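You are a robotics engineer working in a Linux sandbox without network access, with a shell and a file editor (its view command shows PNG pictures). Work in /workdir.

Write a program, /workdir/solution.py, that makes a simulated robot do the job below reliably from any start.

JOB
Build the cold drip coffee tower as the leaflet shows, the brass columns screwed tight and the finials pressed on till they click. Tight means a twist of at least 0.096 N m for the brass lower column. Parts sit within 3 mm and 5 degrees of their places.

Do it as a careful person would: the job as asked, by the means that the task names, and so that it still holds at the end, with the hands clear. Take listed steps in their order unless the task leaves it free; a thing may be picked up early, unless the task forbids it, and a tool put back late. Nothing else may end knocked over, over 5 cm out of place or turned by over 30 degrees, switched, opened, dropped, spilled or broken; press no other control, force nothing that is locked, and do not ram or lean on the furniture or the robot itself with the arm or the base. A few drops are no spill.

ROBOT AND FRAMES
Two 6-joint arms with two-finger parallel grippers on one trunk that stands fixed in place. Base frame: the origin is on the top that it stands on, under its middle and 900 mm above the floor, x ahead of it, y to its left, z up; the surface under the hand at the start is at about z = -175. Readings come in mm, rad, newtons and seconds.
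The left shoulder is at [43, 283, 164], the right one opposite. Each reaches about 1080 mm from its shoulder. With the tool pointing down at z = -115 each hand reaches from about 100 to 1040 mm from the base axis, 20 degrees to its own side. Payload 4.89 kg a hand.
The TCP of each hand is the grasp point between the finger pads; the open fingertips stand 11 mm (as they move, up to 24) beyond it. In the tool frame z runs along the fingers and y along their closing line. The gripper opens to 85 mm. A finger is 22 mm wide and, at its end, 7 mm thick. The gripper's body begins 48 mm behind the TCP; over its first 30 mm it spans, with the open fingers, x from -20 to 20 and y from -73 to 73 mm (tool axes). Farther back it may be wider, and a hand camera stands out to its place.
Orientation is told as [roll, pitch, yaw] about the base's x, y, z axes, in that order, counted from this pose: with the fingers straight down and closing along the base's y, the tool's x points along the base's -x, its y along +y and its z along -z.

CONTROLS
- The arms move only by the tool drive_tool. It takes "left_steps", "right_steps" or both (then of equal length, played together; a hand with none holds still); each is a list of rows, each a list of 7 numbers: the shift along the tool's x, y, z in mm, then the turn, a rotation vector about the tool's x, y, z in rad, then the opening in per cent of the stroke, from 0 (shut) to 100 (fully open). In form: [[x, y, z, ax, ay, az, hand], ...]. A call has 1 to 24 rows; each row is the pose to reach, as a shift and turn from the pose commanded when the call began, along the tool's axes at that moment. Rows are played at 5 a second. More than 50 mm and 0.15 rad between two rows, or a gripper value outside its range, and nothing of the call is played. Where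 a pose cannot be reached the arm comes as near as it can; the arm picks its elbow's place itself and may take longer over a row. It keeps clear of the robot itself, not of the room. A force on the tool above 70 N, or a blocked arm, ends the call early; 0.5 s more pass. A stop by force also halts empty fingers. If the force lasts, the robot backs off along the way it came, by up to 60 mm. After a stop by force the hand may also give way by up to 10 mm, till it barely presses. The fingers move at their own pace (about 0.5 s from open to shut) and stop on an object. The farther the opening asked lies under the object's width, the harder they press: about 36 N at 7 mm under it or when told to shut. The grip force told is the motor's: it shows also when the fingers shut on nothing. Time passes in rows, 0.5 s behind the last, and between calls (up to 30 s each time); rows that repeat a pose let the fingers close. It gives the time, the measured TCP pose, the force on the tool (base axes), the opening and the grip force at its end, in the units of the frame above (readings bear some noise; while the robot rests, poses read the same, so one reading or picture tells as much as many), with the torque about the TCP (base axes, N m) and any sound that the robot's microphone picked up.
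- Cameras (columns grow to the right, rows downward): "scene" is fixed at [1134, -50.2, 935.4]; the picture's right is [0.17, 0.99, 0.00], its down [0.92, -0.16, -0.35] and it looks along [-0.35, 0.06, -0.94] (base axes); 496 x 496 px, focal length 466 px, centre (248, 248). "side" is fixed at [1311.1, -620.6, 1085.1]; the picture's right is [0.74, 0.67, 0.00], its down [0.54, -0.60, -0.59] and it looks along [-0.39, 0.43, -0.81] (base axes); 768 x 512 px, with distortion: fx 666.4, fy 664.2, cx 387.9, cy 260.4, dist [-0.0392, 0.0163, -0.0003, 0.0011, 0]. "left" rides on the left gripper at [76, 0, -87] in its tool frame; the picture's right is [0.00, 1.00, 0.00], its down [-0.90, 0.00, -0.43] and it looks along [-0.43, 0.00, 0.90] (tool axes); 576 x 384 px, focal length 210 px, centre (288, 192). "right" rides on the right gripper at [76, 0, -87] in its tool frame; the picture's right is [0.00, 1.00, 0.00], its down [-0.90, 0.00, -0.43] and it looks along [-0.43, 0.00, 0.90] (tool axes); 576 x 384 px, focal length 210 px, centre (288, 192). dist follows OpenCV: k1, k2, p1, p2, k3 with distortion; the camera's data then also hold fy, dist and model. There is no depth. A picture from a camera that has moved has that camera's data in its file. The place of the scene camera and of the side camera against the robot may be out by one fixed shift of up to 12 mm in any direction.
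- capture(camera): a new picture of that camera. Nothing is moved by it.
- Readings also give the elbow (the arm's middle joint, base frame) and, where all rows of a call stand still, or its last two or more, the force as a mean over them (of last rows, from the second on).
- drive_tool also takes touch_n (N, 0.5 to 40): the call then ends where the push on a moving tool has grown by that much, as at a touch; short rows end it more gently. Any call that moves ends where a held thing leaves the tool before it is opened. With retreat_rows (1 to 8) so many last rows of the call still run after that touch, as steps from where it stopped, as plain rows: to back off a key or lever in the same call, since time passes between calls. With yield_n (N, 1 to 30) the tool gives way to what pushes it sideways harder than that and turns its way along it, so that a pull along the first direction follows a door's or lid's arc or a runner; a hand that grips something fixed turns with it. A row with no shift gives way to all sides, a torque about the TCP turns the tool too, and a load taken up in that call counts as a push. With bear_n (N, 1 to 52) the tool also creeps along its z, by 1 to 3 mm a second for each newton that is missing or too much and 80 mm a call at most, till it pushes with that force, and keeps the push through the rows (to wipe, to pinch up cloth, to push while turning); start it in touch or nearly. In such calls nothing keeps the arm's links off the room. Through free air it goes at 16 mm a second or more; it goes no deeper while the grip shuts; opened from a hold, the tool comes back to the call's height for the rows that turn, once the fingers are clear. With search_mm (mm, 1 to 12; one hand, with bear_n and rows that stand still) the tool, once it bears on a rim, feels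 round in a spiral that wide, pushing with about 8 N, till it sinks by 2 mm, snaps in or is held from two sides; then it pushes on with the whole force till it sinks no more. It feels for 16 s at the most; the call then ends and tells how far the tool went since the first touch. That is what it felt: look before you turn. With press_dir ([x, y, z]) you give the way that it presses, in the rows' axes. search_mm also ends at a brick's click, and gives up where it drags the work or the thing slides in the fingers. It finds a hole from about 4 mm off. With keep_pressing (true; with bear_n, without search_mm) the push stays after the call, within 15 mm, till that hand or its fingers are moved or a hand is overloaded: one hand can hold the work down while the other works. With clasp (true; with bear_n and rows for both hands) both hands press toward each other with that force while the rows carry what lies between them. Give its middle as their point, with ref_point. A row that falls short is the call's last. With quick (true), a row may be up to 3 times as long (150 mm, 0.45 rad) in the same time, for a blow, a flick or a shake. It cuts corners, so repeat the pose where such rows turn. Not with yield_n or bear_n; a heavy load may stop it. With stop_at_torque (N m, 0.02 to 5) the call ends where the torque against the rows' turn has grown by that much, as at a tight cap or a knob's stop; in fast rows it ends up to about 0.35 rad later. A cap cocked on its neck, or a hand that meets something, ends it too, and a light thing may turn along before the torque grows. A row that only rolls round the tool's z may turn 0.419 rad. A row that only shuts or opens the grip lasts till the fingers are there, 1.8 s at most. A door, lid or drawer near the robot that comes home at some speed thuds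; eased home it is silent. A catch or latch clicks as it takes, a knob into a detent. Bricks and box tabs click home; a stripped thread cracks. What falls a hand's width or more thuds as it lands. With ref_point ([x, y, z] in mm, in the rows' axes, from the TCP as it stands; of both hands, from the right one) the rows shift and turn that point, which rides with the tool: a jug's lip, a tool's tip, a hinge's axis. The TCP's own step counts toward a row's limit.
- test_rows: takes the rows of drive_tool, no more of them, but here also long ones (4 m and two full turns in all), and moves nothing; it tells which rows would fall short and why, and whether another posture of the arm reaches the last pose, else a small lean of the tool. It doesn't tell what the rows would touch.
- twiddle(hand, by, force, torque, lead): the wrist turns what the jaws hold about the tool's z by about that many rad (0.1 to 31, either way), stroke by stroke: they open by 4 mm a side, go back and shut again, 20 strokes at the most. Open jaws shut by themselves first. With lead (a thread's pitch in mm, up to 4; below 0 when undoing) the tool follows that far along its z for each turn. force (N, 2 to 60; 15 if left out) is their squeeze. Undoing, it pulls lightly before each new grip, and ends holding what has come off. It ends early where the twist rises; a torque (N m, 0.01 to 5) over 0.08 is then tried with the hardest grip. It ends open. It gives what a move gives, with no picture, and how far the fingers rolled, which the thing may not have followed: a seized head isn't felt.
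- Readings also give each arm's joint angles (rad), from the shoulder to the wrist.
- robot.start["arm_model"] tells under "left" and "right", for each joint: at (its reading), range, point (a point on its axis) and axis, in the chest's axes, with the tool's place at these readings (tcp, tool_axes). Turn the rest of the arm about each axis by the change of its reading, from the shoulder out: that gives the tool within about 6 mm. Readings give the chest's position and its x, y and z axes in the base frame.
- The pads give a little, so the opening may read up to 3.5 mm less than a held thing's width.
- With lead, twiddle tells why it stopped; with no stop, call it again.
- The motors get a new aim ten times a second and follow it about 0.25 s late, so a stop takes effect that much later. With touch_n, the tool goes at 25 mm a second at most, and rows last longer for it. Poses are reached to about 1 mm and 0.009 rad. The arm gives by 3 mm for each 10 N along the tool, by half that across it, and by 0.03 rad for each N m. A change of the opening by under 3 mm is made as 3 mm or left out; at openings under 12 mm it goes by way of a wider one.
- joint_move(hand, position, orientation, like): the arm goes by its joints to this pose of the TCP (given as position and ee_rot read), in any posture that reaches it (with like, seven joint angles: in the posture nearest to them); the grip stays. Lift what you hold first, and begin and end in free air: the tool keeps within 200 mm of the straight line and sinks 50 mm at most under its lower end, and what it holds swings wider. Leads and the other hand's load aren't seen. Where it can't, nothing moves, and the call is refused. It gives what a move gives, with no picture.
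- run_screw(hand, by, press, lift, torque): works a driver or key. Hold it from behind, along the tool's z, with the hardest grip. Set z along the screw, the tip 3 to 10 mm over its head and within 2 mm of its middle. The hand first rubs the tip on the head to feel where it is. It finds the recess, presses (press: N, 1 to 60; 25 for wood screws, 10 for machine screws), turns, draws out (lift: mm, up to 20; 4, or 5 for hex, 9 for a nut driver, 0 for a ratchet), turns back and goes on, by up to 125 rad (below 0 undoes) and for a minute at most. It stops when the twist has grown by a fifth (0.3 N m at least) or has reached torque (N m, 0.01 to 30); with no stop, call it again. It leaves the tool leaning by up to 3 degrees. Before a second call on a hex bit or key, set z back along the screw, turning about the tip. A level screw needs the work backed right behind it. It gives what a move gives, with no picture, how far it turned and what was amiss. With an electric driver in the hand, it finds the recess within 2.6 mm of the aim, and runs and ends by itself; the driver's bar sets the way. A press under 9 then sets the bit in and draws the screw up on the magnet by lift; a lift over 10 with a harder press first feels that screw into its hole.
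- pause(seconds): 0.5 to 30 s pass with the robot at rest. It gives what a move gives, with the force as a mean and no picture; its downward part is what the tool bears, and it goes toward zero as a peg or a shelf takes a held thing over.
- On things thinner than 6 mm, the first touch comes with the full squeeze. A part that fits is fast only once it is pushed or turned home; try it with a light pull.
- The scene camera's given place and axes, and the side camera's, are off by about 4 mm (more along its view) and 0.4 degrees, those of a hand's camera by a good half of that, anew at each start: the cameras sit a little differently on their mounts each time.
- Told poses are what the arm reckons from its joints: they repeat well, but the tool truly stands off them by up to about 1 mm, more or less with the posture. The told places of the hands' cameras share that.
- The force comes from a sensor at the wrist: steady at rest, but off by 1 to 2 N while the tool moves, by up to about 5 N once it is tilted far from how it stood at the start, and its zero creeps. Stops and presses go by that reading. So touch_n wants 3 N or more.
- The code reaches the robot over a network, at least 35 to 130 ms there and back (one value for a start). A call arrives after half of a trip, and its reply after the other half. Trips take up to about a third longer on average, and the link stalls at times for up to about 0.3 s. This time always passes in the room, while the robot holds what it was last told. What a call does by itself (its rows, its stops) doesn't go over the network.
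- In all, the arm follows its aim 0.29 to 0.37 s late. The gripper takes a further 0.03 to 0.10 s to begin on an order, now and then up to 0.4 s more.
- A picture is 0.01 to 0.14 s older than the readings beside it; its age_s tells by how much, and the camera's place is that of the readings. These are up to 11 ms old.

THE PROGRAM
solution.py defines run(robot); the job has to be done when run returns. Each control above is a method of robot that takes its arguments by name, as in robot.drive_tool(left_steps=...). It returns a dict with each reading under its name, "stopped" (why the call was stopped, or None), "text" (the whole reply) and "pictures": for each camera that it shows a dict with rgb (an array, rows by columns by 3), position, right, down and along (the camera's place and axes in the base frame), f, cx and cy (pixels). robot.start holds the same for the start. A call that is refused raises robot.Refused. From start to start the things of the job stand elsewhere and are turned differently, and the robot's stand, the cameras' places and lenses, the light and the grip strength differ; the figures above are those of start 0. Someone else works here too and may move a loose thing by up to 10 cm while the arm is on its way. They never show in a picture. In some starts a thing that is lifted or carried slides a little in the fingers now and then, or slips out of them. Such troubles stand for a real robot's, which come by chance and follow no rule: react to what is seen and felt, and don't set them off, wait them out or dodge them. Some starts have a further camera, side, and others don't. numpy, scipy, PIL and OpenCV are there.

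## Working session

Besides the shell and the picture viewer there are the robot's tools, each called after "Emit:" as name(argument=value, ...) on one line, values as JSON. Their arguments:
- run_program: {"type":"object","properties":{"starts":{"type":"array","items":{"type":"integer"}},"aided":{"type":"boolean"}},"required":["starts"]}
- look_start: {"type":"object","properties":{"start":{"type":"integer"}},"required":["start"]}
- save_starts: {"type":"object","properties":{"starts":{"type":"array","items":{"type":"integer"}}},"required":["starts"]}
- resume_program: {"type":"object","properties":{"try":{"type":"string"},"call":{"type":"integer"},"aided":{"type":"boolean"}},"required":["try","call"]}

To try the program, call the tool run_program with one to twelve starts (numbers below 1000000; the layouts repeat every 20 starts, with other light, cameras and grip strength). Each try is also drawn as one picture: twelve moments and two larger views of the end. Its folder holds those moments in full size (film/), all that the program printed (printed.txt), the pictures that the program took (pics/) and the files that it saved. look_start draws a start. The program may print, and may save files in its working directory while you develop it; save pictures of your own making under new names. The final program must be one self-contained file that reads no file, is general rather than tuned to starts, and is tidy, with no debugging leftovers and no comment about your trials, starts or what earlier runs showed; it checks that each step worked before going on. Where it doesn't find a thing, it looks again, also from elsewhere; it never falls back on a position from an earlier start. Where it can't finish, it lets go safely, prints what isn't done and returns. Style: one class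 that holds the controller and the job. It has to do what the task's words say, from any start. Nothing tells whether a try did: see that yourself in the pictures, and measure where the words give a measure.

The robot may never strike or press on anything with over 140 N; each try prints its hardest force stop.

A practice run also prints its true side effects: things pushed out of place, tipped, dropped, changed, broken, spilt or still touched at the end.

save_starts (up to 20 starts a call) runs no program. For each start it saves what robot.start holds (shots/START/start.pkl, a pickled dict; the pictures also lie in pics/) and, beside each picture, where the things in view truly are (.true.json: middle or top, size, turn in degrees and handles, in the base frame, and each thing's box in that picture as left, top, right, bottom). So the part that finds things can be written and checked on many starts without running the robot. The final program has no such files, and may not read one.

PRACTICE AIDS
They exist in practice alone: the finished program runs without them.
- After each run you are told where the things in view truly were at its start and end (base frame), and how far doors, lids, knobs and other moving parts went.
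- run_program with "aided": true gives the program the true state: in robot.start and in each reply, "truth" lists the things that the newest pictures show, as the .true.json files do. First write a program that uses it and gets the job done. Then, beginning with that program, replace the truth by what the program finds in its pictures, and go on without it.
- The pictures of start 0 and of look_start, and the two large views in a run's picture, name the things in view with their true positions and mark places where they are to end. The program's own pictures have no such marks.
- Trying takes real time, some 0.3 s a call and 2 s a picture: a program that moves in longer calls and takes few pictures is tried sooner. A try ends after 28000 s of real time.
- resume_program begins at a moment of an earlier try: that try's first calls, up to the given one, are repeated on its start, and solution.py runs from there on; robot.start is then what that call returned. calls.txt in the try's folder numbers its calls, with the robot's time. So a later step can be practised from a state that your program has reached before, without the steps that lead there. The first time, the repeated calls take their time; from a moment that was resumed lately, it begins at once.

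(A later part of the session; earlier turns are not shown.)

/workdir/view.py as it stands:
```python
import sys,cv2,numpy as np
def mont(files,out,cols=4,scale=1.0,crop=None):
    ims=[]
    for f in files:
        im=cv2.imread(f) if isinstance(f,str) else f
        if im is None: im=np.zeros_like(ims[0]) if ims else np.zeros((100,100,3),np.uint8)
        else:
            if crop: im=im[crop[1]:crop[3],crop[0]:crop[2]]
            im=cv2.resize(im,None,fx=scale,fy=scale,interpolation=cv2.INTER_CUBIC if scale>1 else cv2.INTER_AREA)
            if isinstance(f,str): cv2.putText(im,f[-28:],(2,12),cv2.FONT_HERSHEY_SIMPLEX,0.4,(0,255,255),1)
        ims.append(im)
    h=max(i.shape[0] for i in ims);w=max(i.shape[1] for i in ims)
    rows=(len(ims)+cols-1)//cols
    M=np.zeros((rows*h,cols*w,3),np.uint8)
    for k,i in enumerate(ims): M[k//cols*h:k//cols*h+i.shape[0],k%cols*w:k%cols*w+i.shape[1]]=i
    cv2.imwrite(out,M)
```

```bash
cd /workdir; sed -n 1,430p dev/p3_robot.py
```

```text
# ---------------------------------------------------------------- the job

TWIST = 0.15
THREAD_PITCH = 1.1
TRUSTED = 0.55
SEATED = 3.0
UPRIGHT = 0.5
CRAMPED = -3.0
MOST_LEAN = 1.05
NUDGES = ((0, 0), (0, 0), (1.5, 0), (-1.5, 0), (0, 1.5), (0, -1.5))

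# Where the left hand's camera looks for the base and for its tray (the right one's at -y), where
# either looks for a lost part, and the slants (ahead, aside, pitch) at which it examines one.
MIDDLE_PLACES = np.array([(710, 60), (830, 150), (560, 200), (720, -120)])
TRAY_PLACES = np.array([(710, 310), (770, 420), (640, 440)])
TABLE_PLACES = np.vstack([grid([540, 780], np.linspace(-550, 550, 6)), grid([330], [-500, -250])])
SLANTS = ((0, 0, 0), (-0.2, 0.7, 0), (-0.65, 0, 0), (-0.2, -0.7, 0), (0.4, 0, 0.4))


def handling(hand, width, depth, entry, release=10.0, offset=0.0):
    """width, depth: what the fingers span and how far under the part's top their tips go;
    entry: how high over its seat the part can first touch; release: how far the fingers open;
    offset: the grip's distance from the part's axis."""
    return Record(hand=hand, width=width, depth=depth, entry=entry, release=release, offset=offset)


HANDLING = {
    "brass column": handling("right", 17.6, 55, 12),
    "carafe": handling("left", 42, 10, 7),
    "funnel": handling("right", 47, 9, 9, release=8),
    "shelf": handling("left", 26, 9, 21, release=8, offset=28.0),
    "cup": handling("left", 54, 22, 14),
    "filter": handling("right", 12, 12, 42, release=4),
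    "spreader": handling("right", 14, 12, 7),
    "black column": handling("right", 17.6, 50, 14),
    "finial": handling("right", 18.6, 15, 10),
    "chamber": handling("left", 59, 22, 14),
    "valve": handling("left", 11.6, 14, 53, release=5),
    "lid": handling("right", 18, 12, 7),
}

# Each step: the part, the earlier steps that carry it (0 is the base), its height over their
# undersides, and which of the base's three studs it takes, if any.
STEPS = [Record(number=number, kind=kind, carriers=carriers, height=height, stud=stud)
         for number, (kind, carriers, height, stud) in enumerate(
    [("brass column", [0], 20, k) for k in range(3)]
    + [("carafe", [0], 20, None), ("funnel", [4], 57, None), ("shelf", [1, 2, 3], 95, None),
       ("cup", [6], -5.5, None), ("filter", [7], 17.5, None), ("spreader", [7], 53, None)]
    + [("black column", [k], 103, None) for k in (1, 2, 3)]
    + [("shelf", [10, 11, 12], 80, None)]
    + [("finial", [k], 88, None) for k in (10, 11, 12)]
    + [("chamber", [13], -5.5, None), ("valve", [17], 17.5, None), ("lid", [17], 64, None)], start=1)]
FASTENED = ("brass column", "finial")

# The steps whose parts stand free in the tower, pile by pile, with the least trust in one in place.
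PILES = ({9: 0.7, 7: 0.3, 8: 0.3}, {10: 0.3}, {11: 0.3}, {12: 0.3})


def grasps_from_above(item):
    """Poses of the hand that grip a standing thing as it is to be put in, or else leaning."""
    how, axis = HANDLING[item.kind], item.R[:, 2]
    lean = turn(tilt(item.R) * unit(np.cross(UP, axis)))
    if how.offset:
        gaps = heading(lean.T @ item.R) + THIRD * (np.arange(3) + 0.5)
        ways = [(how.offset * radial(gap), wrap(gap + side * np.pi / 2)) for gap, side in grid(gaps, [1, -1])]
    else:
        ways = [(np.zeros(3), yaw) for yaw in span(2.4, 0.1)]
    for shallow, narrow, pitch in grid([0, 1], [0, 1], span(0.6, 0.3)):
        tips = item.shape.height - how.depth * (1 - 0.35 * shallow) + 6 * abs(pitch)
        for aside, yaw in ways:
            R = lean @ tool_down(yaw, pitch)
            yield option(item.p + lean @ (aside + tips * UP) - finger_reach(how.width) * R[:, 2], R,
                         how.width, how.width + (how.release if narrow else 15),
                         2 * abs(yaw) + 5 * shallow + 4 * narrow + 20 * np.sqrt(abs(pitch)))


def will_stand(form, angle):
    return angle < form.tipping - 0.1


def grasps_across(item):
    """Poses of the hand that grip a fallen thing with the pads' low corners under its waist,
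    at best leaning toward its top so that the wrist can stand it up. On the camera's side,
    the hand has less room to lean then."""
    form, axis = item.shape, item.R[:, 2]
    width = 2 * form.radius
    for azimuth in [bearing(axis)] if np.hypot(*axis[:2]) > 0.1 else span(3.0, 0.3):
        for side, lean, under, along in grid([1, -1], np.linspace(-0.6, 0.9, 11), [4.5, 7, 9.5, 14],
                                             [0, 0.15, -0.15]):
            yaw, left = wrap(azimuth + np.pi * (side < 0)), tilt(item.R) - lean
            R = tool_down(yaw, side * lean)
            corner = [-side * np.clip(25 * lean, -11, 11), 0, finger_reach(width)]
            p = item.p + (form.waist + along * form.height) * axis - under * UP - R @ corner
            cost = (15 * (not will_stand(form, left - MOST_LEAN)) + abs(yaw) + 2 * abs(lean)
                    + 12 * max(left - (0.65 if side > 0 else 0.85), 0)
                    + 50 / under + 12 * abs(along - 0.1))
            yield option(p, R, width, width + 14, cost)


def set_downs(held, width, spot):
    """Poses of the hand that stand the held thing on the spot or, where the wrist cannot turn
    it so far, lay it there with room for a leaning grip."""
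    form, (x, _, z) = held.shape, TOOL_DOWN @ held.R[:, 2]
    pitches = {np.clip(wrap(side * angle - np.arctan2(x, z)), -most, most)
               for angle, side, most in grid(form.tilts, [1, -1], [0.35, 0.55, 0.7, 0.85, MOST_LEAN])}
    for yaw, pitch in grid(span(2.4, 0.3), sorted(pitches)):
        R = tool_down(yaw, pitch)
        part = resting(held.kind, R @ held.R, spot)
        p, angle = part.p - R @ held.p, tilt(part.R)
        drop = max(spot[2] + 1.5 - p[2] - (gripper_balls(width)[:, :3] @ R[2]).min(), 0)
        cost, then = 30 * angle / form.tipping, []
        if not will_stand(form, angle):
            cost = 50 + 10 * angle + 40 * np.abs(np.subtract(form.tilts, angle)).min()
            again = tool_down(yaw, np.copysign(0.8, part.R[:, 2] @ radial(yaw)))
            then = [(at_height(spot, spot[2] + 35), again, width)]
        yield option(p + drop * UP, R, width, min(width + 12, STROKE), cost + drop + abs(yaw), then)


def shoves(item, posts):
    """Poses of the shut hand from which it can push a thing to a place with more room around it."""
    middle, height = middle_of(item), bottom_of(item) + 6 + finger_reach(0)
    for azimuth, far in grid(span(3.0, 0.5), [45, 75]):
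        way, steps = radial(azimuth), np.linspace(0, far, 5)[1:]
        swept = np.vstack([balls_of(moved(item, d * way + 3 * UP)) for d in steps])
        cost = (-3 * min(clearance(swept, posts), 0)
                - clearance(np.array([[*at_height(middle + far * way, height + 40), 30]]), posts, 60) / 3)
        p = at_height(middle - (((middle - skin_of(item)) @ way).max() + 20) * way, height)
        for yaw in span(1.5, 0.5):
            R = tool_down(yaw)
            yield option(p, R, 0.0, 0.0, cost + abs(yaw), [(p + (d + 8) * way, R, 0.0) for d in steps])


def askew(held):
    """By how many mm the far end of a held thing stands off where the fingers' line would have it."""
    return tilt(TOOL_DOWN @ held.R) * max(held.shape.height, held.shape.radius)


def sits(item, seat):
    """Whether a thing is in its place, where it may still wait to be screwed or pressed down."""
    period, highest = item.shape.period, 7 if item.kind in FASTENED else SEATED
    turned = abs(wrap(heading(item.R) - heading(seat.R), period)) if period else 0.0
    return (level_distance(item.p, seat.p) < 2.5 and -SEATED < item.p[2] - seat.p[2] < highest
            and max(tilt(item.R), turned) < 0.08)


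class TowerBuilder:
    """Drives the two arms and builds the tower."""

    def __init__(self, robot):
        self.robot = robot
        self.state = robot.start
        self.sounds = ""
        self.aim = {hand: self.pose(hand) for hand in SIDE}
        self.opening = {hand: STROKE for hand in SIDE}
        self.mount = {hand: np.zeros(6) for hand in SIDE}
        self.table_z = TABLE_Z
        self.fixtures = BENCH_POSTS
        self.loose = []
        self.tower = {}         # the fitted parts, by the numbers of their steps
        self.fallen = {}        # where parts stood that have left the tower, by the same numbers
        self.held = None        # the part in the fingers, in the tool's frame
        self.mislaid = None     # where to look first for the part of this step, once it is lost
        self.felt = []          # posts where the fingers were stopped in this step
        self.unclicked = 0      # how many finials are in place without a click having been heard

    def fitted(self):
        return list(self.tower.values())

    def things(self):
        return self.loose + self.fitted()

    def to_do(self):
        return [step for step in STEPS if step.number not in self.tower]

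    # ------------------------------------------------------------ moving

    def act(self, control, **arguments):
        self.state = control(**arguments)
        self.sounds += str(self.state.get("heard", ""))
        return self.state["stopped"]

    def pose(self, hand):
        R = Rotation.from_euler("xyz", self.state[hand + "_ee_rot"]).as_matrix() @ TOOL_DOWN
        return np.array(self.state[hand + "_position"], float), R

    def width(self, hand):
        return self.state[hand + "_gripper_width"]

    def push(self, hand):
        return self.state[hand + "_wrist_force"][2]

    def snapped(self):
        return "snap" in self.sounds or "click" in self.sounds

    def drive(self, hand, stops, opening=None, pace=45.0, hold=0, **options):
        """Moves through poses (p, R) in straight lines. Returns why it stopped early, or None."""
        if opening is not None:
            self.opening[hand] = float(np.clip(opening, 0, STROKE))
        path = [drawn_in(hand, p, R) for p, R in in_steps(self.aim[hand], stops, pace)]
        path = in_steps(self.aim[hand], path + path[-1:] * hold, 49)
        while path:
            part, path = path[:24], path[24:]
            p0, R0 = self.aim[hand]
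            rows = [[*((p - p0) @ R0).tolist(), *Rotation.from_matrix(R0.T @ R).as_rotvec().tolist(),
                     100 * self.opening[hand] / STROKE] for p, R in part]
            stop = self.act(self.robot.drive_tool, **{hand + "_steps": rows}, **options)
            astray = np.linalg.norm(self.pose(hand)[0] - part[-1][0]) > 25
            if not stop and (astray or "out of reach" in self.state["text"]):
                stop = "out of reach"
            self.aim[hand] = self.pose(hand) if stop else part[-1]
            if stop:
                return stop
        return None

    def rise(self, hand, height, **options):
        p, R = self.aim[hand]
        return self.drive(hand, [(at_height(p, height), R)], **options)

    def feel_down(self, hand, p, R, slow_from, touch=5):
        """Goes down to a pose, the last part of the way slowly, or until something is touched."""
        return (self.drive(hand, [(p + slow_from * UP, R)], pace=5, touch_n=touch)
                or self.drive(hand, [(p, R)], pace=2, touch_n=4))

    def grip(self, hand, opening):
        self.drive(hand, [self.aim[hand]], opening)

    def safe_height(self, hand, p, R):
        """How high the TCP must be at this place for the hand and its load to pass over all."""
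        balls = hand_balls(hand, p, R, 0.0)
        if self.held:
            balls = np.vstack([balls, balls_of(moved(self.held, p, R, np.zeros(3)))])
        skyline = max([self.table_z + 125] + [top_of(item) for item in self.things()])
        tall = self.fixtures[self.fixtures[:, 3] > skyline]
        over = cdist(balls[:, :2], tall[:, :2]) < balls[:, 3:] + tall[:, 2] + 25
        under = np.where(over, tall[:, 3], skyline).max(axis=1, initial=skyline)
        return p[2] + 20 + (under - balls[:, 2] + balls[:, 3]).max()

    def travel(self, hand, p, R, **options):
        """Goes to a pose over all that stands about, turning the wrist through its middle."""
        start, start_R = self.aim[hand]
        ways = [start_R, R]
        if angle_between(start_R, R) > 1.2 or abs(yaw_of(start_R) - yaw_of(R)) > 2:
            ways.insert(1, tool_down((yaw_of(start_R) + yaw_of(R)) / 2))
        direct = in_steps(self.aim[hand], list(zip(np.linspace(start, p, len(ways)), ways)), 45)
        level = max(min(start[2], p[2]), *(self.safe_height(hand, *pose) for pose in direct))
        first, last = (at_height(q, max(q[2], level)) for q in (start, p))
        stops = list(zip(np.linspace(first, last, len(ways)), ways))
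        return self.drive(hand, stops[int(first[2] < start[2] + 1):] + [(p, R)], **options)

    def press(self, hand, force, floor):
        """Pushes straight down in short steps, making up for the arm's give, until it bears
        the force, is down to the floor or has heard a click. Then it lets the push go."""
        (anchor, upright), rest = self.pose(hand), self.push(hand)
        for _ in range(20):
            (here, R), (p, aimed) = self.pose(hand), self.aim[hand]
            print("     press", (here - anchor).round(1), (p - anchor).round(1), self.state[hand + "_wrist_force"], self.sounds)  # DBG
            if self.push(hand) - rest > force or here[2] < floor or self.snapped():
                break
            if self.drive(hand, [(p + at_height(anchor - here, -2.5), upright @ R.T @ aimed)], hold=1):
                break
        unloaded = self.pose(hand)[0][2] + 0.3
        self.drive(hand, [(at_height(anchor, unloaded), upright)], pace=5, hold=1)

    def obstacles(self, hand):
        """Posts (x, y, radius, top) for the table and all that is known to be in the hand's way."""
        return np.vstack([(0, 0, 3000, self.table_z), PARKED_POSTS * [1, -SIDE[hand], 1, 1],
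                          self.fixtures, posts_of(self.things()), *self.felt])

    def park(self, hand):
        p = PARKED * [1, SIDE[hand], 1]
        if np.linalg.norm(self.aim[hand][0] - p) > 5:
            self.travel(hand, p, TOOL_DOWN)

    # ------------------------------------------------------------ seeing

    def look(self, hand):
        """A picture by the hand's camera, with the gripper covered and the tool's pose."""
        view = make_view(self.robot.capture(camera=hand)["pictures"][hand], self.mount[hand])
        view.R = view.told_axes.T @ LENS_AXES
        view.p = view.told_eye - view.R @ LENS
        self.aim[hand] = view.p, view.R
        for low, high in finger_boxes(self.width(hand)):
            cover(view, grid(*zip(low, high)) @ view.R.T + view.p)
        return view

    def look_from(self, hand, eye, R=TOOL_DOWN):
        self.park(OTHER[hand])
        self.travel(hand, eye - R @ LENS, R, opening=STROKE, hold=1)
        return self.look(hand)

    def look_at(self, hand, place, height, ahead, aside=0.0, pitch=0.0):
        """A view of a place from this height over it, or from higher up if the hand needs room."""
        R, posts = tool_down(0, pitch), self.obstacles(hand)
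        for raised in np.arange(height, 600, 20):
            p = drawn_in(hand, place + raised * np.array([ahead, aside, 1]) - R @ LENS, R)[0]
            if clearance(hand_balls(hand, p - 15 * UP, R, STROKE), posts, 25) >= 25:
                break
        return self.look_from(hand, p + R @ LENS, R)

    def overlook(self, hand, place):
        return self.look_at(hand, at_height(place, self.table_z), 340, -0.15)

    def note_leaflet(self):
        for hand in SIDE:
            self.park(hand)
        replies = self.robot.start, self.robot.capture(camera="scene")
        leaflet = find_leaflet([make_view(reply["pictures"]["scene"]) for reply in replies])
        print("leaflet", leaflet.p, round(heading(leaflet.R), 2))  # DBG
        self.fixtures = np.vstack([self.fixtures, posts_at(leaflet, LEAFLET_POSTS)])

    def find_base(self, hand):
        for place in MIDDLE_PLACES * [1, SIDE[hand]]:
            view = self.overlook(hand, place)
            found = standing(view, "base", self.table_z, 3)
            if found and found[0].trust > TRUSTED:
                return found[0], view
        raise RuntimeError("the base is not to be seen")

    def calibrate(self, hand):
        """Finds the base, and from several views of it how the hand's camera sits."""
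        for _ in range(4):
            base, view = self.find_base(hand)
            views, around = [view], 1.1 * SIDE[hand]
            for yaw, pitch, back, height in ((-around, 0, 25, 185), (0, 0.3, 65, 200),
                                             (0, -0.5, 120, 190), (around, 0, 25, 185)):
                eye = base.p - back * radial(yaw) + height * UP
                views.append(self.look_from(hand, eye, tool_down(yaw, pitch)))
            mount, base, share = fit_mount(views, base)
            print(hand, "calibrated", mount.round(4), base.p.round(1), round(share, 2))  # DBG
            if share > 0.72:
                if not self.tower:
                    self.table_z = base.p[2]
                base.p[2] = self.table_z
                self.mount[hand], self.tower[0] = mount, base
                return
        raise RuntimeError("the base could not be measured")

    def missing(self, kind):
        """How many things of a kind have yet to be fitted for the first time and are in no known place."""
        wanted = sum(step.kind == kind and step.number not in self.fallen for step in self.to_do())
        return wanted - sum(item.kind == kind for item in self.loose)

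    def spot(self, view, item, reach):
        """A loose thing as the view shows it near its last place."""
        others = without(self.things(), item)
        return rated([view], near(view, item, reach, others), others)

    def take_stock(self, view, kinds):
        """Forgets the loose things that the view shows to be gone, notes the missing ones of these
        kinds that stand in it, and takes all known things out of the view."""
        for item in list(self.loose):
            if (level_distance(item.p, view.p) < 200
                    and in_sight(view, item, without(self.things(), item)) > 0.8
                    and self.spot(view, item, 3).trust < 0.35):
                print("  gone", item.kind, item.p.round(1))  # DBG
                self.loose = without(self.loose, item)
        for item in self.things():
            rub_out(view, item)
        found = [item for kind in kinds if self.missing(kind) > 0
                 for item in standing(view, kind, self.table_z, self.missing(kind) + 3)]
        for item in sorted(found, key=lambda item: -item.trust - item.shape.height / 1000):
            if item.trust > TRUSTED and self.missing(item.kind) > 0:
                item = rated([view], item)
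                if item.trust > TRUSTED:
                    print("  stock", item.kind, item.p.round(1), round(item.trust, 2))  # DBG
                    self.loose.append(item)
                    rub_out(view, item)

    def survey(self, hand):
        """Notes where the hand's tray and the things on it stand."""
        kinds, tray = [kind for kind, how in HANDLING.items() if how.hand == hand], None
        for place in TRAY_PLACES * [1, SIDE[hand]]:
            view = self.overlook(hand, place)
            tray = tray or find_tray(view, TRAY_COLOURS[hand], self.table_z)
            print("tray", hand, tray and (tray.p.round(1), round(heading(tray.R), 3)))  # DBG
            self.take_stock(view, kinds)
            if tray and not any(map(self.missing, kinds)):
                break
        if tray:
            posts = np.vstack([TRAY_POSTS, BASKET_POSTS]) if hand == "right" else TRAY_POSTS
            self.fixtures = np.vstack([self.fixtures, posts_at(tray, posts)])

    def hunches(self, view, seat):
        """Where in the view the part of this seat may lie, on the table or the tower, best first."""
        form = seat.shape
        decks = [item.p[2] + item.shape.pieces[0].top for item in self.fitted() if item.shape.period]
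        floors = ([(self.table_z + z, view.eye + [50, 0, 0], 200) for z in {TRAY_FLOOR, form.rest}]
                  + [(z, self.tower[0].p, 48) for z in decks + [seat.p[2] + HANDLING[seat.kind].entry]])
        found = [item for z, middle, reach in floors for angle in form.tilts + [0.45, 0.9] * bool(form.period)
                 for item in detect(view, attitudes(seat.kind, angle, z), middle, reach, 5)]
        return sorted((item for item in found if item.trust > 0.35),
                      key=lambda item: -support(view, item, ()) * item.trust)

    def examine(self, hunch, seat):
        """Looks at a suspected part from all sides. Returns it as it lies, with the trust in it."""
        middle, height = middle_of(hunch), 130 + min(hunch.shape.height, 65)
        hand = reaching(HANDLING[seat.kind].hand, middle, 60)
        others = [item for item in self.things() if level_distance(item.p, middle) < 200]
        views = [self.look_at(hand, middle, height, *slant) for slant in SLANTS]
        views.sort(key=lambda view: -round(in_sight(view, hunch, others), 1))
        views = views[:2] + [view for view in views[2:] if in_sight(view, hunch, others) > 0.4]
        item = rated(views, hunch, others, ANY_WAY)
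        if item.trust < 0.65 or not sits(item, seat):
            for view, other in product(views, others):
                cover_edges(view, other, without(others, other))
            item = recognise(views, hunch, others, self.table_z)
        if not sits(item, seat) and overlap(item, self.fitted()) > 0.05:
            item.trust = 0.0
        item.examined = True
        print("  examined", item.kind, middle_of(item).round(1), "tilt", round(np.degrees(tilt(item.R)), 1), "az", round(np.degrees(bearing(item.R[:, 2]))), "bottom", round(bottom_of(item), 1), "trust", round(item.trust, 2), len(views), "views")  # DBG
        return item

    def search(self, seat, start):
        """Finds a part that is not where it was known, looking ever farther from the start."""
        dismissed = [middle_of(item) for item in self.things() if item.kind == seat.kind]

        def new(item, gap):
            middle = middle_of(item)
            return (abs(middle[1]) < 650 and height_near(self.fixtures, middle, 0) < self.table_z + 60
                    and all(np.linalg.norm(middle - other) > gap for other in dismissed))

        if level_distance(start, seat.p) < 100:
            item = self.examine(seat, seat)
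            if item.trust > TRUSTED and new(item, 8):
                return item
        for place in [start] + sorted(TABLE_PLACES, key=lambda place: level_distance(place, start)):
            view = self.overlook(reaching(HANDLING[seat.kind].hand, at_height(place, 0), 40), place)
            self.take_stock(view, [kind for kind in HANDLING if kind != seat.kind])
```

```bash
cd /workdir; sed -n 431,860p dev/p3_robot.py
```

```text
            hunches = self.hunches(view, seat)
            print("  hunches", [(middle_of(i).round().tolist(), round(np.degrees(tilt(i.R))), round(float(i.trust), 2), round(support(view, i, ()))) for i in hunches[:5]])  # DBG
            for hunch in islice((hunch for hunch in hunches if new(hunch, 15)), 3):
                item = self.examine(hunch, seat)
                if item.trust > 0.5 and new(item, 8):
                    return item
                dismissed.append(middle_of(hunch))
        raise RuntimeError(f"the {seat.kind} is not to be found")

    def find(self, seat):
        """The loose part for a seat: the known one nearest to the base, unless one is mislaid."""
        known = [item for item in self.loose if item.kind == seat.kind]
        if self.mislaid is not None:
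            return self.search(seat, self.mislaid)
        if not known:
            return self.search(seat, TRAY_PLACES[0] * [1, SIDE[HANDLING[seat.kind].hand]])
        item = min(known, key=lambda item: level_distance(item.p, self.tower[0].p))
        self.loose = without(self.loose, item)
        return item

    def follow_tower(self, view):
        """Moves the whole known tower to where the view shows it. Returns whether it does."""
        def shifted(tower, whole, seen):
            return [moved(item, seen.p - whole.p, seen.R, whole.p) for item in tower]

        tower, whole = self.fitted(), merged(self.fitted(), view.eye)
        seen, share = follow(view, whole, 5)
        print("  tower", (seen.p - whole.p).round(1), round(heading(seen.R), 3), round(share, 2))  # DBG
        if share < 0.45:
            rough = best_shift([view], whole, level_shifts(110, 2.5), stack(*span(0.6, 0.06)))[0]
            tower = shifted(tower, whole, rough)
            whole = merged(tower, view.eye)
            seen, share = follow(view, whole, 8)
            print("  tower moved", seen.p.round(1), round(heading(rough.R), 3), round(share, 2))  # DBG
            if share < 0.6:
                return False
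        self.tower = dict(zip(self.tower, shifted(tower, whole, seen)))
        return True

    def see_tower(self, hand):
        """A view in which the held part and the tower have been measured anew."""
        for _ in range(3):
            view = self.look(hand)
            if self.held:
                self.measure_held(view, sliding=True)
            if self.follow_tower(view):
                return view
            self.rise(hand, view.p[2] + 60, hold=1)
        raise RuntimeError("the tower is not to be seen")

    def follow_part(self, view, k, reach):
        """Measures anew where a part of the tower stands. Returns whether it is within reach."""
        item, share = follow(view, self.tower[k], 2, without(self.fitted(), self.tower[k]))
        print("  part", item.kind, item.p.round(1), (item.p - self.tower[k].p)[:2].round(1), round(heading(item.R), 3), round(share, 2))  # DBG
        there = share > 0.45 and level_distance(item.p, self.tower[k].p) < reach
        if there:
            self.tower[k] = item
        return there

    def measure_held(self, view, sliding):
        """Measures how the held part lies in the tool's frame: just after the grip its height
        is known, later on it may have slid along the pads or turned between them."""
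        (x, y, z), none = view.R.T, np.zeros(3)
        before = moved(self.held, view.p, view.R, none)
        if sliding:
            slides = np.arange(-4, min(HANDLING[before.kind].depth, 36) + 3)
            shifts, turns = grid(span(5, 1.0), [0], slides), np.outer(span(0.3, 0.05), y)
            freedoms = [(*0.5 * x, *none), (*4 * z, *none), (*none, *0.03 * y)]
        else:
            shifts, turns = grid(span(3, 1.0), [0], [0]), STILL
            freedoms = [(*2 * x, *none), (*none, *0.005 * y)]
        freedoms.append((*0.3 * y, *none))
        if before.shape.period:
            freedoms += [(*none, *0.03 * z), (*none, *0.005 * x)]
        item, share = settle([view], before, freedoms)
        far, far_share = settle([view], best_shift([view], before, shifts @ view.R.T, turns)[0], freedoms)
        if far_share > share + 0.1:
            item, share = far, far_share
        held = moved(item, -view.p @ view.R, view.R.T, none)
        print("  held", held.p.round(1), "was", self.held.p.round(1), "tilt", np.degrees(Rotation.from_matrix(held.R @ self.held.R.T).as_rotvec()).round(1), round(share, 2), "far" * (item is far))  # DBG
        if share > 0.6 and (not sliding or apart(view, before, item) > 1.0):
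            self.held = held
        cover_thing(view, item)

    # ------------------------------------------------------------ taking a part

    def holds(self, hand):
        return abs(self.width(hand) - self.held.width) < 4

    def best_grasp(self, hand, item):
        fallen = tilt(item.R) > UPRIGHT and not item.shape.period
        return roomiest(hand, grasps_across(item) if fallen else grasps_from_above(item), self.obstacles(hand))

    def hover(self, hand, item, pose):
        """The height at which the hand is free over a thing."""
        highest = max(height_near(self.obstacles(hand), pose.p, 75), top_of(item) + 12)
        return highest + 15 + finger_reach(pose.opening)

    def take(self, hand, item, grasp):
        """Grips a loose part. Returns whether the fingers hold it."""
        p, R, hover = grasp.p, grasp.R, self.hover(hand, item, grasp)
        stop = self.travel(hand, at_height(p, hover), R, opening=grasp.opening, hold=1)
        seen = self.spot(self.look(hand), item, 8)
        print("take", item.kind, seen.p.round(1), round(float(seen.trust), 2), "yaw", round(yaw_of(R), 2), "lean", round(np.degrees(tilt(R @ TOOL_DOWN))), "room", round(grasp.room, 1), "cost", round(grasp.cost, 1), stop)  # DBG
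        if seen.trust > TRUSTED:
            turned = seen.R @ item.R.T
            item, p, R = seen, seen.p + turned @ (p - item.p), turned @ R
        elif not item.examined:
            return False
        stop = stop or self.drive(hand, [(at_height(p, hover), R)], pace=30)
        stop = stop or self.drive(hand, [(p, R)], pace=5, touch_n=5)
        here = self.pose(hand)[0]
        if np.linalg.norm(here - p) < 3:
            if stop:
                self.drive(hand, [(at_height(p, here[2] + 1), R)])
            self.grip(hand, 0)
            print("  width", self.width(hand), stop)  # DBG
            if abs(self.width(hand) - grasp.width) < 4:
                view, offset = self.look(hand), HANDLING[item.kind].offset
                self.held = moved(item, -view.p @ view.R, view.R.T, np.zeros(3))
                self.held.p[1] = np.copysign(offset, self.held.p[1])
                self.held.hand, self.held.width = hand, grasp.width
                self.measure_held(view, sliding=False)
                return True
            self.grip(hand, grasp.opening)
        print("  missed", (here - p).round(1), stop)  # DBG
        for side in (-1, 1):
            x, y, z = here + R @ [0, side * (grasp.opening / 2 + 4), finger_reach(grasp.opening)]
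            self.felt.append((x, y, 4.0, z + 3))
        self.rise(hand, max(hover, here[2]), pace=15)
        return False

    def free_spot(self, hand, posts):
        """A place on the table nearby that has room for a part and for either hand over it."""
        def merit(spot):
            balls = [hand_balls(either, spot + 40 * UP, TOOL_DOWN, STROKE) for either in SIDE]
            room = clearance(np.vstack([*balls, (*spot + 70 * UP, 70)]), posts[1:], 20)
            return room - level_distance(spot, self.aim[hand][0]) / 30

        return max(grid(np.arange(440, 570, 30), np.arange(-300, 0, 30), [self.table_z]), key=merit)

    def put_aside(self, hand):
        """Stands what the fingers hold on a free spot, as upright as may be, and lets go of it.
        Returns it as it was left there, or None if it is lost."""
        self.grip(hand, 0)
        opening, left = self.width(hand) + 12, None
        if self.width(hand) > 4:
            posts = self.obstacles(hand)
            poses = set_downs(self.held, self.width(hand), self.free_spot(hand, posts))
            pose = roomiest(hand, poses, posts)
            print("aside", pose.p.round(1), "yaw", round(yaw_of(pose.R), 2), "lean", round(np.degrees(tilt(pose.R @ TOOL_DOWN))), "part tilt", round(np.degrees(tilt(pose.R @ self.held.R)), 1), "room", round(pose.room, 1), "cost", round(pose.cost, 1))  # DBG
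            if not self.travel(hand, pose.p + 70 * UP, pose.R, pace=30, hold=1):
                self.feel_down(hand, pose.p - 6 * UP, pose.R, 16)
                print("  down", (self.pose(hand)[0] - pose.p).round(1), self.width(hand))  # DBG
                self.rise(hand, self.pose(hand)[0][2] + 0.3, hold=1)
                left = moved(self.held, pose.p, pose.R, np.zeros(3))
            elif self.width(hand) > 4:
                raise RuntimeError(f"the {self.held.kind} cannot be put down")
            self.grip(hand, opening)
        self.held, self.mislaid = None, self.aim[hand][0]
        self.rise(hand, self.aim[hand][0][2] + 70, pace=10)
        return left

    def clear_away(self, hand, neighbour, item):
        """Puts a loose part aside that keeps the hand from another. Returns whether it has tried."""
        others = without(self.loose, neighbour)
        self.loose, left = others + [item], None
        grasp = self.best_grasp(hand, neighbour)
        print("!! clear away", neighbour.kind, neighbour.p.round(), round(grasp.room, 1))  # DBG
        if grasp.room < CRAMPED:
            left = neighbour
        elif self.take(hand, neighbour, grasp):
            self.rise(hand, self.aim[hand][0][2] + 20, pace=10)
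            left = self.put_aside(hand)
        self.loose, self.mislaid = others + [left] * bool(left), item.p
        return left is not neighbour

    def shove(self, hand, item):
        """Pushes a part clear of what it lies against, if the shut fingers can get behind it."""
        posts = self.obstacles(hand)
        pose = roomiest(hand, shoves(item, posts), posts)
        end, hover = pose.stances[-1][0], self.hover(hand, item, pose)
        print("!! shove", item.kind, pose.p.round(), end.round(), round(pose.room, 1), round(pose.cost, 1))  # DBG
        if pose.room < 0:
            return False
        self.park(OTHER[hand])
        if not (self.travel(hand, at_height(pose.p, hover), pose.R, opening=0, hold=1)
                or self.drive(hand, [(pose.p, pose.R), (end, pose.R)], pace=5, touch_n=6)):
            self.drive(hand, [(end + 8 * unit(pose.p - end), pose.R)])
        self.mislaid = item.p + end - pose.p
        self.rise(hand, hover, pace=10)
        return True

    def make_room(self, hand, item, grasp):
        """Frees a part that the hand has no room to grip. Returns whether it has moved anything."""
        self.felt, balls = [], hand_balls(hand, grasp.p, grasp.R, grasp.opening)
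        neighbours = [other for other in self.loose if clearance(balls, posts_of([other])) < 0]
        hands = dict.fromkeys([hand, reaching(OTHER[hand], middle_of(item), 80)])
        return (any(self.clear_away(hand, other, item) for other in neighbours)
                or any(self.shove(either, item) for either in hands))

    # ------------------------------------------------------------ putting it in place

    def seat(self, step):
        """The part of a step as it is to stand. On the tower's axis it uses its play to keep to it."""
        kind, under = step.kind, [self.tower[k] for k in step.carriers]
        p = np.mean([item.p for item in under], axis=0) + step.height * UP
        if len(under) == 3:
            bearings = np.array([bearing(item.p - p) for item in under])
            return thing(kind, p, spin(np.angle(np.exp(3j * bearings).sum()) / 3))
        if step.stud is not None:
            return thing(kind, p + under[0].R @ column_places()[step.stud])
        off = at_height(self.tower[0].p - p, 0)
        distance = np.linalg.norm(off)
        return thing(kind, p + unit(off) * min(distance, 0.8) * (distance < 10))

    def placing_pose(self, seat, yaw):
        """The pose of the hand, near this yaw, that brings the held part to its seat."""
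        how, R = HANDLING[seat.kind], tool_down(yaw)
        if seat.shape.period:
            R = spin(wrap(heading(seat.R) - heading(R @ self.held.R), seat.shape.period)) @ R
        return option(seat.p - R @ self.held.p, R, how.width, how.width + how.release, 2 * abs(yaw_of(R)))

    def carry(self, hand, step):
        """Brings the held part to hover over its seat. Returns why it stopped early, or None."""
        seat = self.seat(step)
        posts = posts_of([item for k, item in self.tower.items() if k not in step.carriers])
        pose = roomiest(hand, [self.placing_pose(seat, yaw) for yaw in span(1.05, 0.087)], posts, 12.0)
        hang = pose.p[2] - seat.p[2]
        hover = max(max(map(top_of, self.fitted())) + 15, seat.p[2] + HANDLING[seat.kind].entry + 40)
        print("carry", seat.kind, "yaw", round(yaw_of(pose.R), 2), "room", round(pose.room, 1))  # DBG
        return self.travel(hand, at_height(pose.p, hover + hang), pose.R, pace=35, hold=1)

    def lower(self, hand, seat, nudge):
        """Lowers the hovering part onto its seat. Returns how high over it the part stays."""
        entry, (here, R) = HANDLING[seat.kind].entry, self.aim[hand]
        pose = self.placing_pose(seat, yaw_of(R))
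        p, R = pose.p + pose.R[:, :2] @ nudge, pose.R
        end = -8 if seat.kind in FASTENED else 0.7
        stop = (self.drive(hand, [(at_height(p, here[2]), R)], pace=30)
                or self.feel_down(hand, p + end * UP, R, min(entry + 6, 27) - end))
        gap = self.pose(hand)[0][2] - p[2]
        print("  touch", stop and stop[:40], (self.pose(hand)[0] - p).round(1), self.state[hand + "_wrist_force"])  # DBG
        if self.holds(hand) and seat.kind not in FASTENED and 2 < gap < entry + 2:
            self.press(hand, 10, p[2] + 0.5)
            gap = self.pose(hand)[0][2] - p[2]
        if stop and gap < 7:
            self.drive(hand, [(p + (gap + 0.2) * UP, R)])
        return gap

    def twiddle(self, hand, way, torque):
        stop = self.act(self.robot.twiddle, hand=hand, by=25 * way, force=20, torque=torque,
                        lead=THREAD_PITCH * way)
        self.aim[hand], self.opening[hand] = self.pose(hand), self.width(hand)
        print("  twiddle", self.state["fingers rolled"], stop, self.pose(hand)[0].round(1), self.width(hand))  # DBG
        return stop

    def screw(self, hand, gap):
        """Screws the held column down and tight. Returns whether it is; if not, it is undone."""
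        floor, rolled = self.pose(hand)[0][2] - gap, 0.0
        for _ in range(3):
            stop = self.twiddle(hand, 1, TWIST)
            rolled += self.state["fingers rolled"]
            if stop:
                break
        if stop and "torque asked" in stop and (rolled > 14 or self.pose(hand)[0][2] < floor + 1.5):
            return True
        self.unscrew(hand)
        return False

    def unscrew(self, hand):
        for _ in range(4):
            self.twiddle(hand, -1, 3 * TWIST)
            if self.holds(hand):
                return self.grip(hand, 0)
        self.held = None
        raise RuntimeError("a brass column is stuck on its stud")

    def insert(self, hand, step):
        """Sets the held part in its place, a brass column screwed tight. Returns whether it sits."""
        for nudge in NUDGES:
            stop = self.carry(hand, step)
            if not self.holds(hand):
                return False
            if stop:
                continue
            aimed, view = self.seat(step), self.see_tower(hand)
            if askew(self.held) > 2.5:
                return False
            for k in step.carriers:
                self.follow_part(view, k, 1.5)
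            seat = self.seat(step)
            if level_distance(seat.p, aimed.p) > 15:
                continue
            gap = self.lower(hand, seat, nudge)
            if not self.holds(hand):
                return False
            if seat.kind == "brass column":
                if -SEATED < gap < 7 and self.screw(hand, gap):
                    return True
            elif -SEATED < gap < (5.5 if seat.kind == "finial" else SEATED):
                return True
            self.rise(hand, view.p[2], pace=15)
        return False

    def let_go(self, hand, seat):
        how = HANDLING[seat.kind]
        self.grip(hand, how.width + how.release)
        self.held, self.mislaid = None, seat.p
        self.rise(hand, max(map(top_of, self.fitted() + [seat])) + 8 + finger_reach(how.width), pace=10)

    def snap_on(self, hand, finial):
        """Presses on a finial with the shut fingertips until it clicks."""
        p = finial.p + (finial.shape.height + finger_reach(0)) * UP
        R = tool_down(yaw_of(self.aim[hand][1]))
        self.travel(hand, p + 10 * UP, R, hold=1)
        self.grip(hand, 0)
        self.drive(hand, [(p - 3 * UP, R)], pace=2.5, touch_n=4)
        print("  top", (self.pose(hand)[0] - p).round(1))  # DBG
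        self.press(hand, 55, p[2] - 4)
        self.rise(hand, p[2] + 10, pace=10)

    def confirm(self, hand, step, seat):
        """Takes a part that has been let go of into the tower if it is seen to be in its place."""
        self.rise(hand, self.aim[hand][0][2] + 25, opening=STROKE, hold=1)
        self.tower[step.number] = seat
        view = self.see_tower(hand)
        there = self.follow_part(view, step.number, 2.5)
        if not (self.snapped() if seat.kind == "finial" else there):
            del self.tower[step.number]
        if any(step.number in pile for pile in PILES):
            self.forget_fallen(view)

    def forget_fallen(self, view):
        """Takes the free-standing parts out of the tower that the view shows to be knocked off.
        In a pile, a part is in doubt only if the one named before it is gone."""
        for pile in PILES:
            for k, least in pile.items():
                item = self.tower.get(k)
                others = without(self.fitted(), item)
                if not item or in_sight(view, item, others) < 0.3 or rated([view], item, others).trust > least:
                    break
                print("!! fallen", k, item.kind)  # DBG
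                self.fallen[k] = self.tower.pop(k).p

    def attempt(self, step):
        """One try at a step of the leaflet. A part that lies badly, or beyond the hand that is to
        fit it, is only put aside."""
        seat = self.seat(step)
        item = self.find(seat)
        self.mislaid, seated = item.p, sits(item, seat)
        fitter = reaching(HANDLING[seat.kind].hand, at_height(seat.p, top_of(seat) + 15), 10)
        hand = fitter if seated else reaching(fitter, middle_of(item), 40)
        self.park(OTHER[hand])
        if seated and item.kind != "brass column":
            if item.kind == "finial" and not self.snapped():
                self.snap_on(hand, item)
                self.unclicked += not self.snapped()
            self.tower[step.number] = moved(seat, at_height(item.p - seat.p, 0))
            return
        grasp = self.best_grasp(hand, item)
        if grasp.room < CRAMPED and not seated and self.make_room(hand, item, grasp):
            return
        if not self.take(hand, item, grasp):
            return
        if seated:
            done = self.screw(hand, item.p[2] - seat.p[2])
        else:
            self.rise(hand, self.aim[hand][0][2] + 20, pace=10)
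            done = hand == fitter and askew(self.held) < 2.5 and self.holds(hand) and self.insert(hand, step)
        if not done:
            self.put_aside(hand)
            return
        seat = self.seat(step)
        self.let_go(hand, seat)
        if seat.kind == "finial":
            self.snap_on(hand, seat)
        self.confirm(hand, step, seat)

    def fit(self, step):
        """Does one step of the leaflet, beginning anew where the part is missed or lost."""
        self.sounds, self.mislaid, self.felt = "", self.fallen.pop(step.number, None), []
        for _ in range(12):
            self.attempt(step)
            if step.number in self.tower:
                return
        raise RuntimeError(f"the {step.kind} could not be brought to its place")

    def give_up(self, trouble):
        """Says what is not done and puts down what a hand still holds."""
        print(f"Stopped: {trouble}. Not fitted:", ", ".join(step.kind for step in self.to_do()))
        if self.held:
            hand = self.held.hand
            try:
                self.put_aside(hand)
            except (RuntimeError, self.robot.Refused):
                self.drive(hand, [(at_height(self.aim[hand][0], self.table_z), self.aim[hand][1])],
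                           pace=5, touch_n=4)
                self.grip(hand, self.width(hand) + 12)

    def build(self):
        try:
            self.note_leaflet()
            for hand in ("right", "left"):
                self.calibrate(hand)
                self.survey(hand)
            for _ in range(len(STEPS) + 6):
                if self.to_do():
                    self.fit(self.to_do()[0])
            if self.to_do():
                raise RuntimeError("parts keep falling off the tower")
            print(f"All parts are fitted, but {self.unclicked} of the finials did not click."
                  if self.unclicked else "The tower is built.")
        except (RuntimeError, ValueError, self.robot.Refused) as trouble:
            self.give_up(trouble)
        for hand in SIDE:
            self.park(hand)


def run(robot):
    TowerBuilder(robot).build()
```

```bash
cd /workdir; ls runs/043_start252 runs/043_start252/pics; cat runs/043_start252/printed.txt; cut -c1-200 runs/043_start252/calls.txt; cat /tmp/mont.py; cat dev/off.py
```

```text
runs/043_start252:
calls.txt
film
film.png
pics
printed.txt
solution.py

runs/043_start252/pics:
000_left.json
000_left.png
000_right.json
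000_right.png
000_scene.json
000_scene.png
000_side.json
000_side.png
003_scene.json
003_scene.png
006_right.json
006_right.png
008_right.json
008_right.png
011_right.json
011_right.png
014_right.json
014_right.png
016_right.json
016_right.png
019_right.json
019_right.png
023_left.json
023_left.png
026_left.json
026_left.png
028_left.json
028_left.png
031_left.json
031_left.png
Stopped: the base is not to be seen. Not fitted: brass column, brass column, brass column, carafe, funnel, shelf, cup, filter, spreader, black column, black column, black column, shelf, finial, finial, finial, chamber, valve, lid
1 2.6 s drive_tool
2 4.9 s drive_tool
3 5.0 s capture
4 18.6 s drive_tool
5 18.6 s capture
6 23.6 s drive_tool
7 23.6 s capture
8 27.0 s drive_tool
9 27.1 s capture
10 29.9 s drive_tool
11 29.9 s capture
12 33.4 s drive_tool
13 33.4 s capture
14 38.1 s drive_tool
15 38.1 s capture
16 43.5 s drive_tool
17 47.3 s drive_tool
18 47.4 s capture
19 51.2 s drive_tool
20 51.2 s capture
21 56.2 s drive_tool
22 56.2 s capture
23 61.1 s drive_tool
24 61.1 s capture
25 67.4 s drive_tool
import sys,glob,os,cv2,numpy as np
run,a,b,out=sys.argv[1],int(sys.argv[2]),int(sys.argv[3]),sys.argv[4]
fs=[f for f in sorted(glob.glob(f'/workdir/runs/{run}/pics/*.png')) if a<=int(os.path.basename(f).split('_')[0])<=b]
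ims=[]
for f in fs:
    im=cv2.imread(f)
    if im.shape[:2]!=(384,576): continue
    im=im[40:384,108:468].copy()
    cv2.putText(im,os.path.basename(f)[:-4],(4,16),0,0.55,(0,255,255),2)
    ims.append(im)
n=4
while len(ims)%n: ims.append(np.zeros_like(ims[0]))
cv2.imwrite(out,np.vstack([np.hstack(ims[i:i+n]) for i in range(0,len(ims),n)]))
print(len(fs))
"""offline helpers"""
import pickle, numpy as np, cv2, sys
sys.path.insert(0,'/workdir')
src=''.join(open('/workdir/dev/'+f).read() for f in ('p1_shapes.py','p2_vision.py','p3_robot.py'))
exec(src)
from view import mont
def load(run):
    st,log=pickle.load(open(f'/workdir/runs/{run}/log.pkl','rb'))
    return st,{n:(name,kw,r) for n,name,kw,r in log}
def getview(L,n,mount):
    hand=L[n][1]['camera']; pic=L[n][2]['pictures'][hand]
    v=make_view(pic,mount); v.R=v.told_axes.T@LENS_AXES; v.p=v.told_eye-v.R@LENS; v.rgb=pic['rgb']
    m=n
    while hand+'_gripper_width' not in L[m][2]: m-=1
    for low,high in finger_boxes(L[m][2][hand+'_gripper_width']): cover(v,grid(*zip(low,high))@v.R.T+v.p)
    return v
def overlay(v,items,others=(),s=5,half=(75,60),centre=None,cols=((0,255,0),(255,0,255),(0,255,255),(255,0,0))):
    im=cv2.resize(v.rgb[...,::-1].copy(),None,fx=s,fy=s,interpolation=cv2.INTER_CUBIC)
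    for k,it in enumerate(items):
        P,T=outline(it,v.eye,[o for o in others if o is not it]); uv=project(v,P); fr=pixels(v.free,uv)>0
        for (a,b),f in zip(uv,fr):
            if f: cv2.circle(im,(int((a+.5)*s),int((b+.5)*s)),1,cols[k%len(cols)],-1)
    c=project(v,items[0].p+items[0].R@(items[0].shape.height/2*UP)) if centre is None else centre
    x0=int(np.clip(c[0]-half[0],0,576-2*half[0]))*s; y0=int(np.clip(c[1]-half[1],0,384-2*half[1]))*s
    return im[y0:y0+2*half[1]*s,x0:x0+2*half[0]*s]
def known(L,n):
    k=L[n][2]['_known']; mk=lambda t: thing(*t)
    return Record(tower=[mk(t) for t in k['tower']],loose=[mk(t) for t in k['loose']],held=k['held'] and mk(k['held']),mount=k['mount'],table_z=k['table_z'])
def kview(L,n):
    return getview(L,n,known(L,n).mount[L[n][1]['camera']])
def caps(L,a,b): return [n for n in range(a,b+1) if n in L and L[n][0]=='capture']
```

```bash
cd /workdir; python3 - <<'E'
import cv2,numpy as np,glob,os
fs=sorted(glob.glob('runs/043_start252/pics/0[0-3]*_*t.png'))
ims=[]
for f in fs:
    im=cv2.imread(f); cv2.putText(im,os.path.basename(f)[:-4],(4,16),0,0.55,(0,255,255),2); ims.append(im)
ims=[ims[i] for i in (2,7,8,9,10,11)]
cv2.imwrite('/tmp/a.png',np.vstack([np.hstack(ims[:3]),np.hstack(ims[3:])]))
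E
```

```text
(no output)
```

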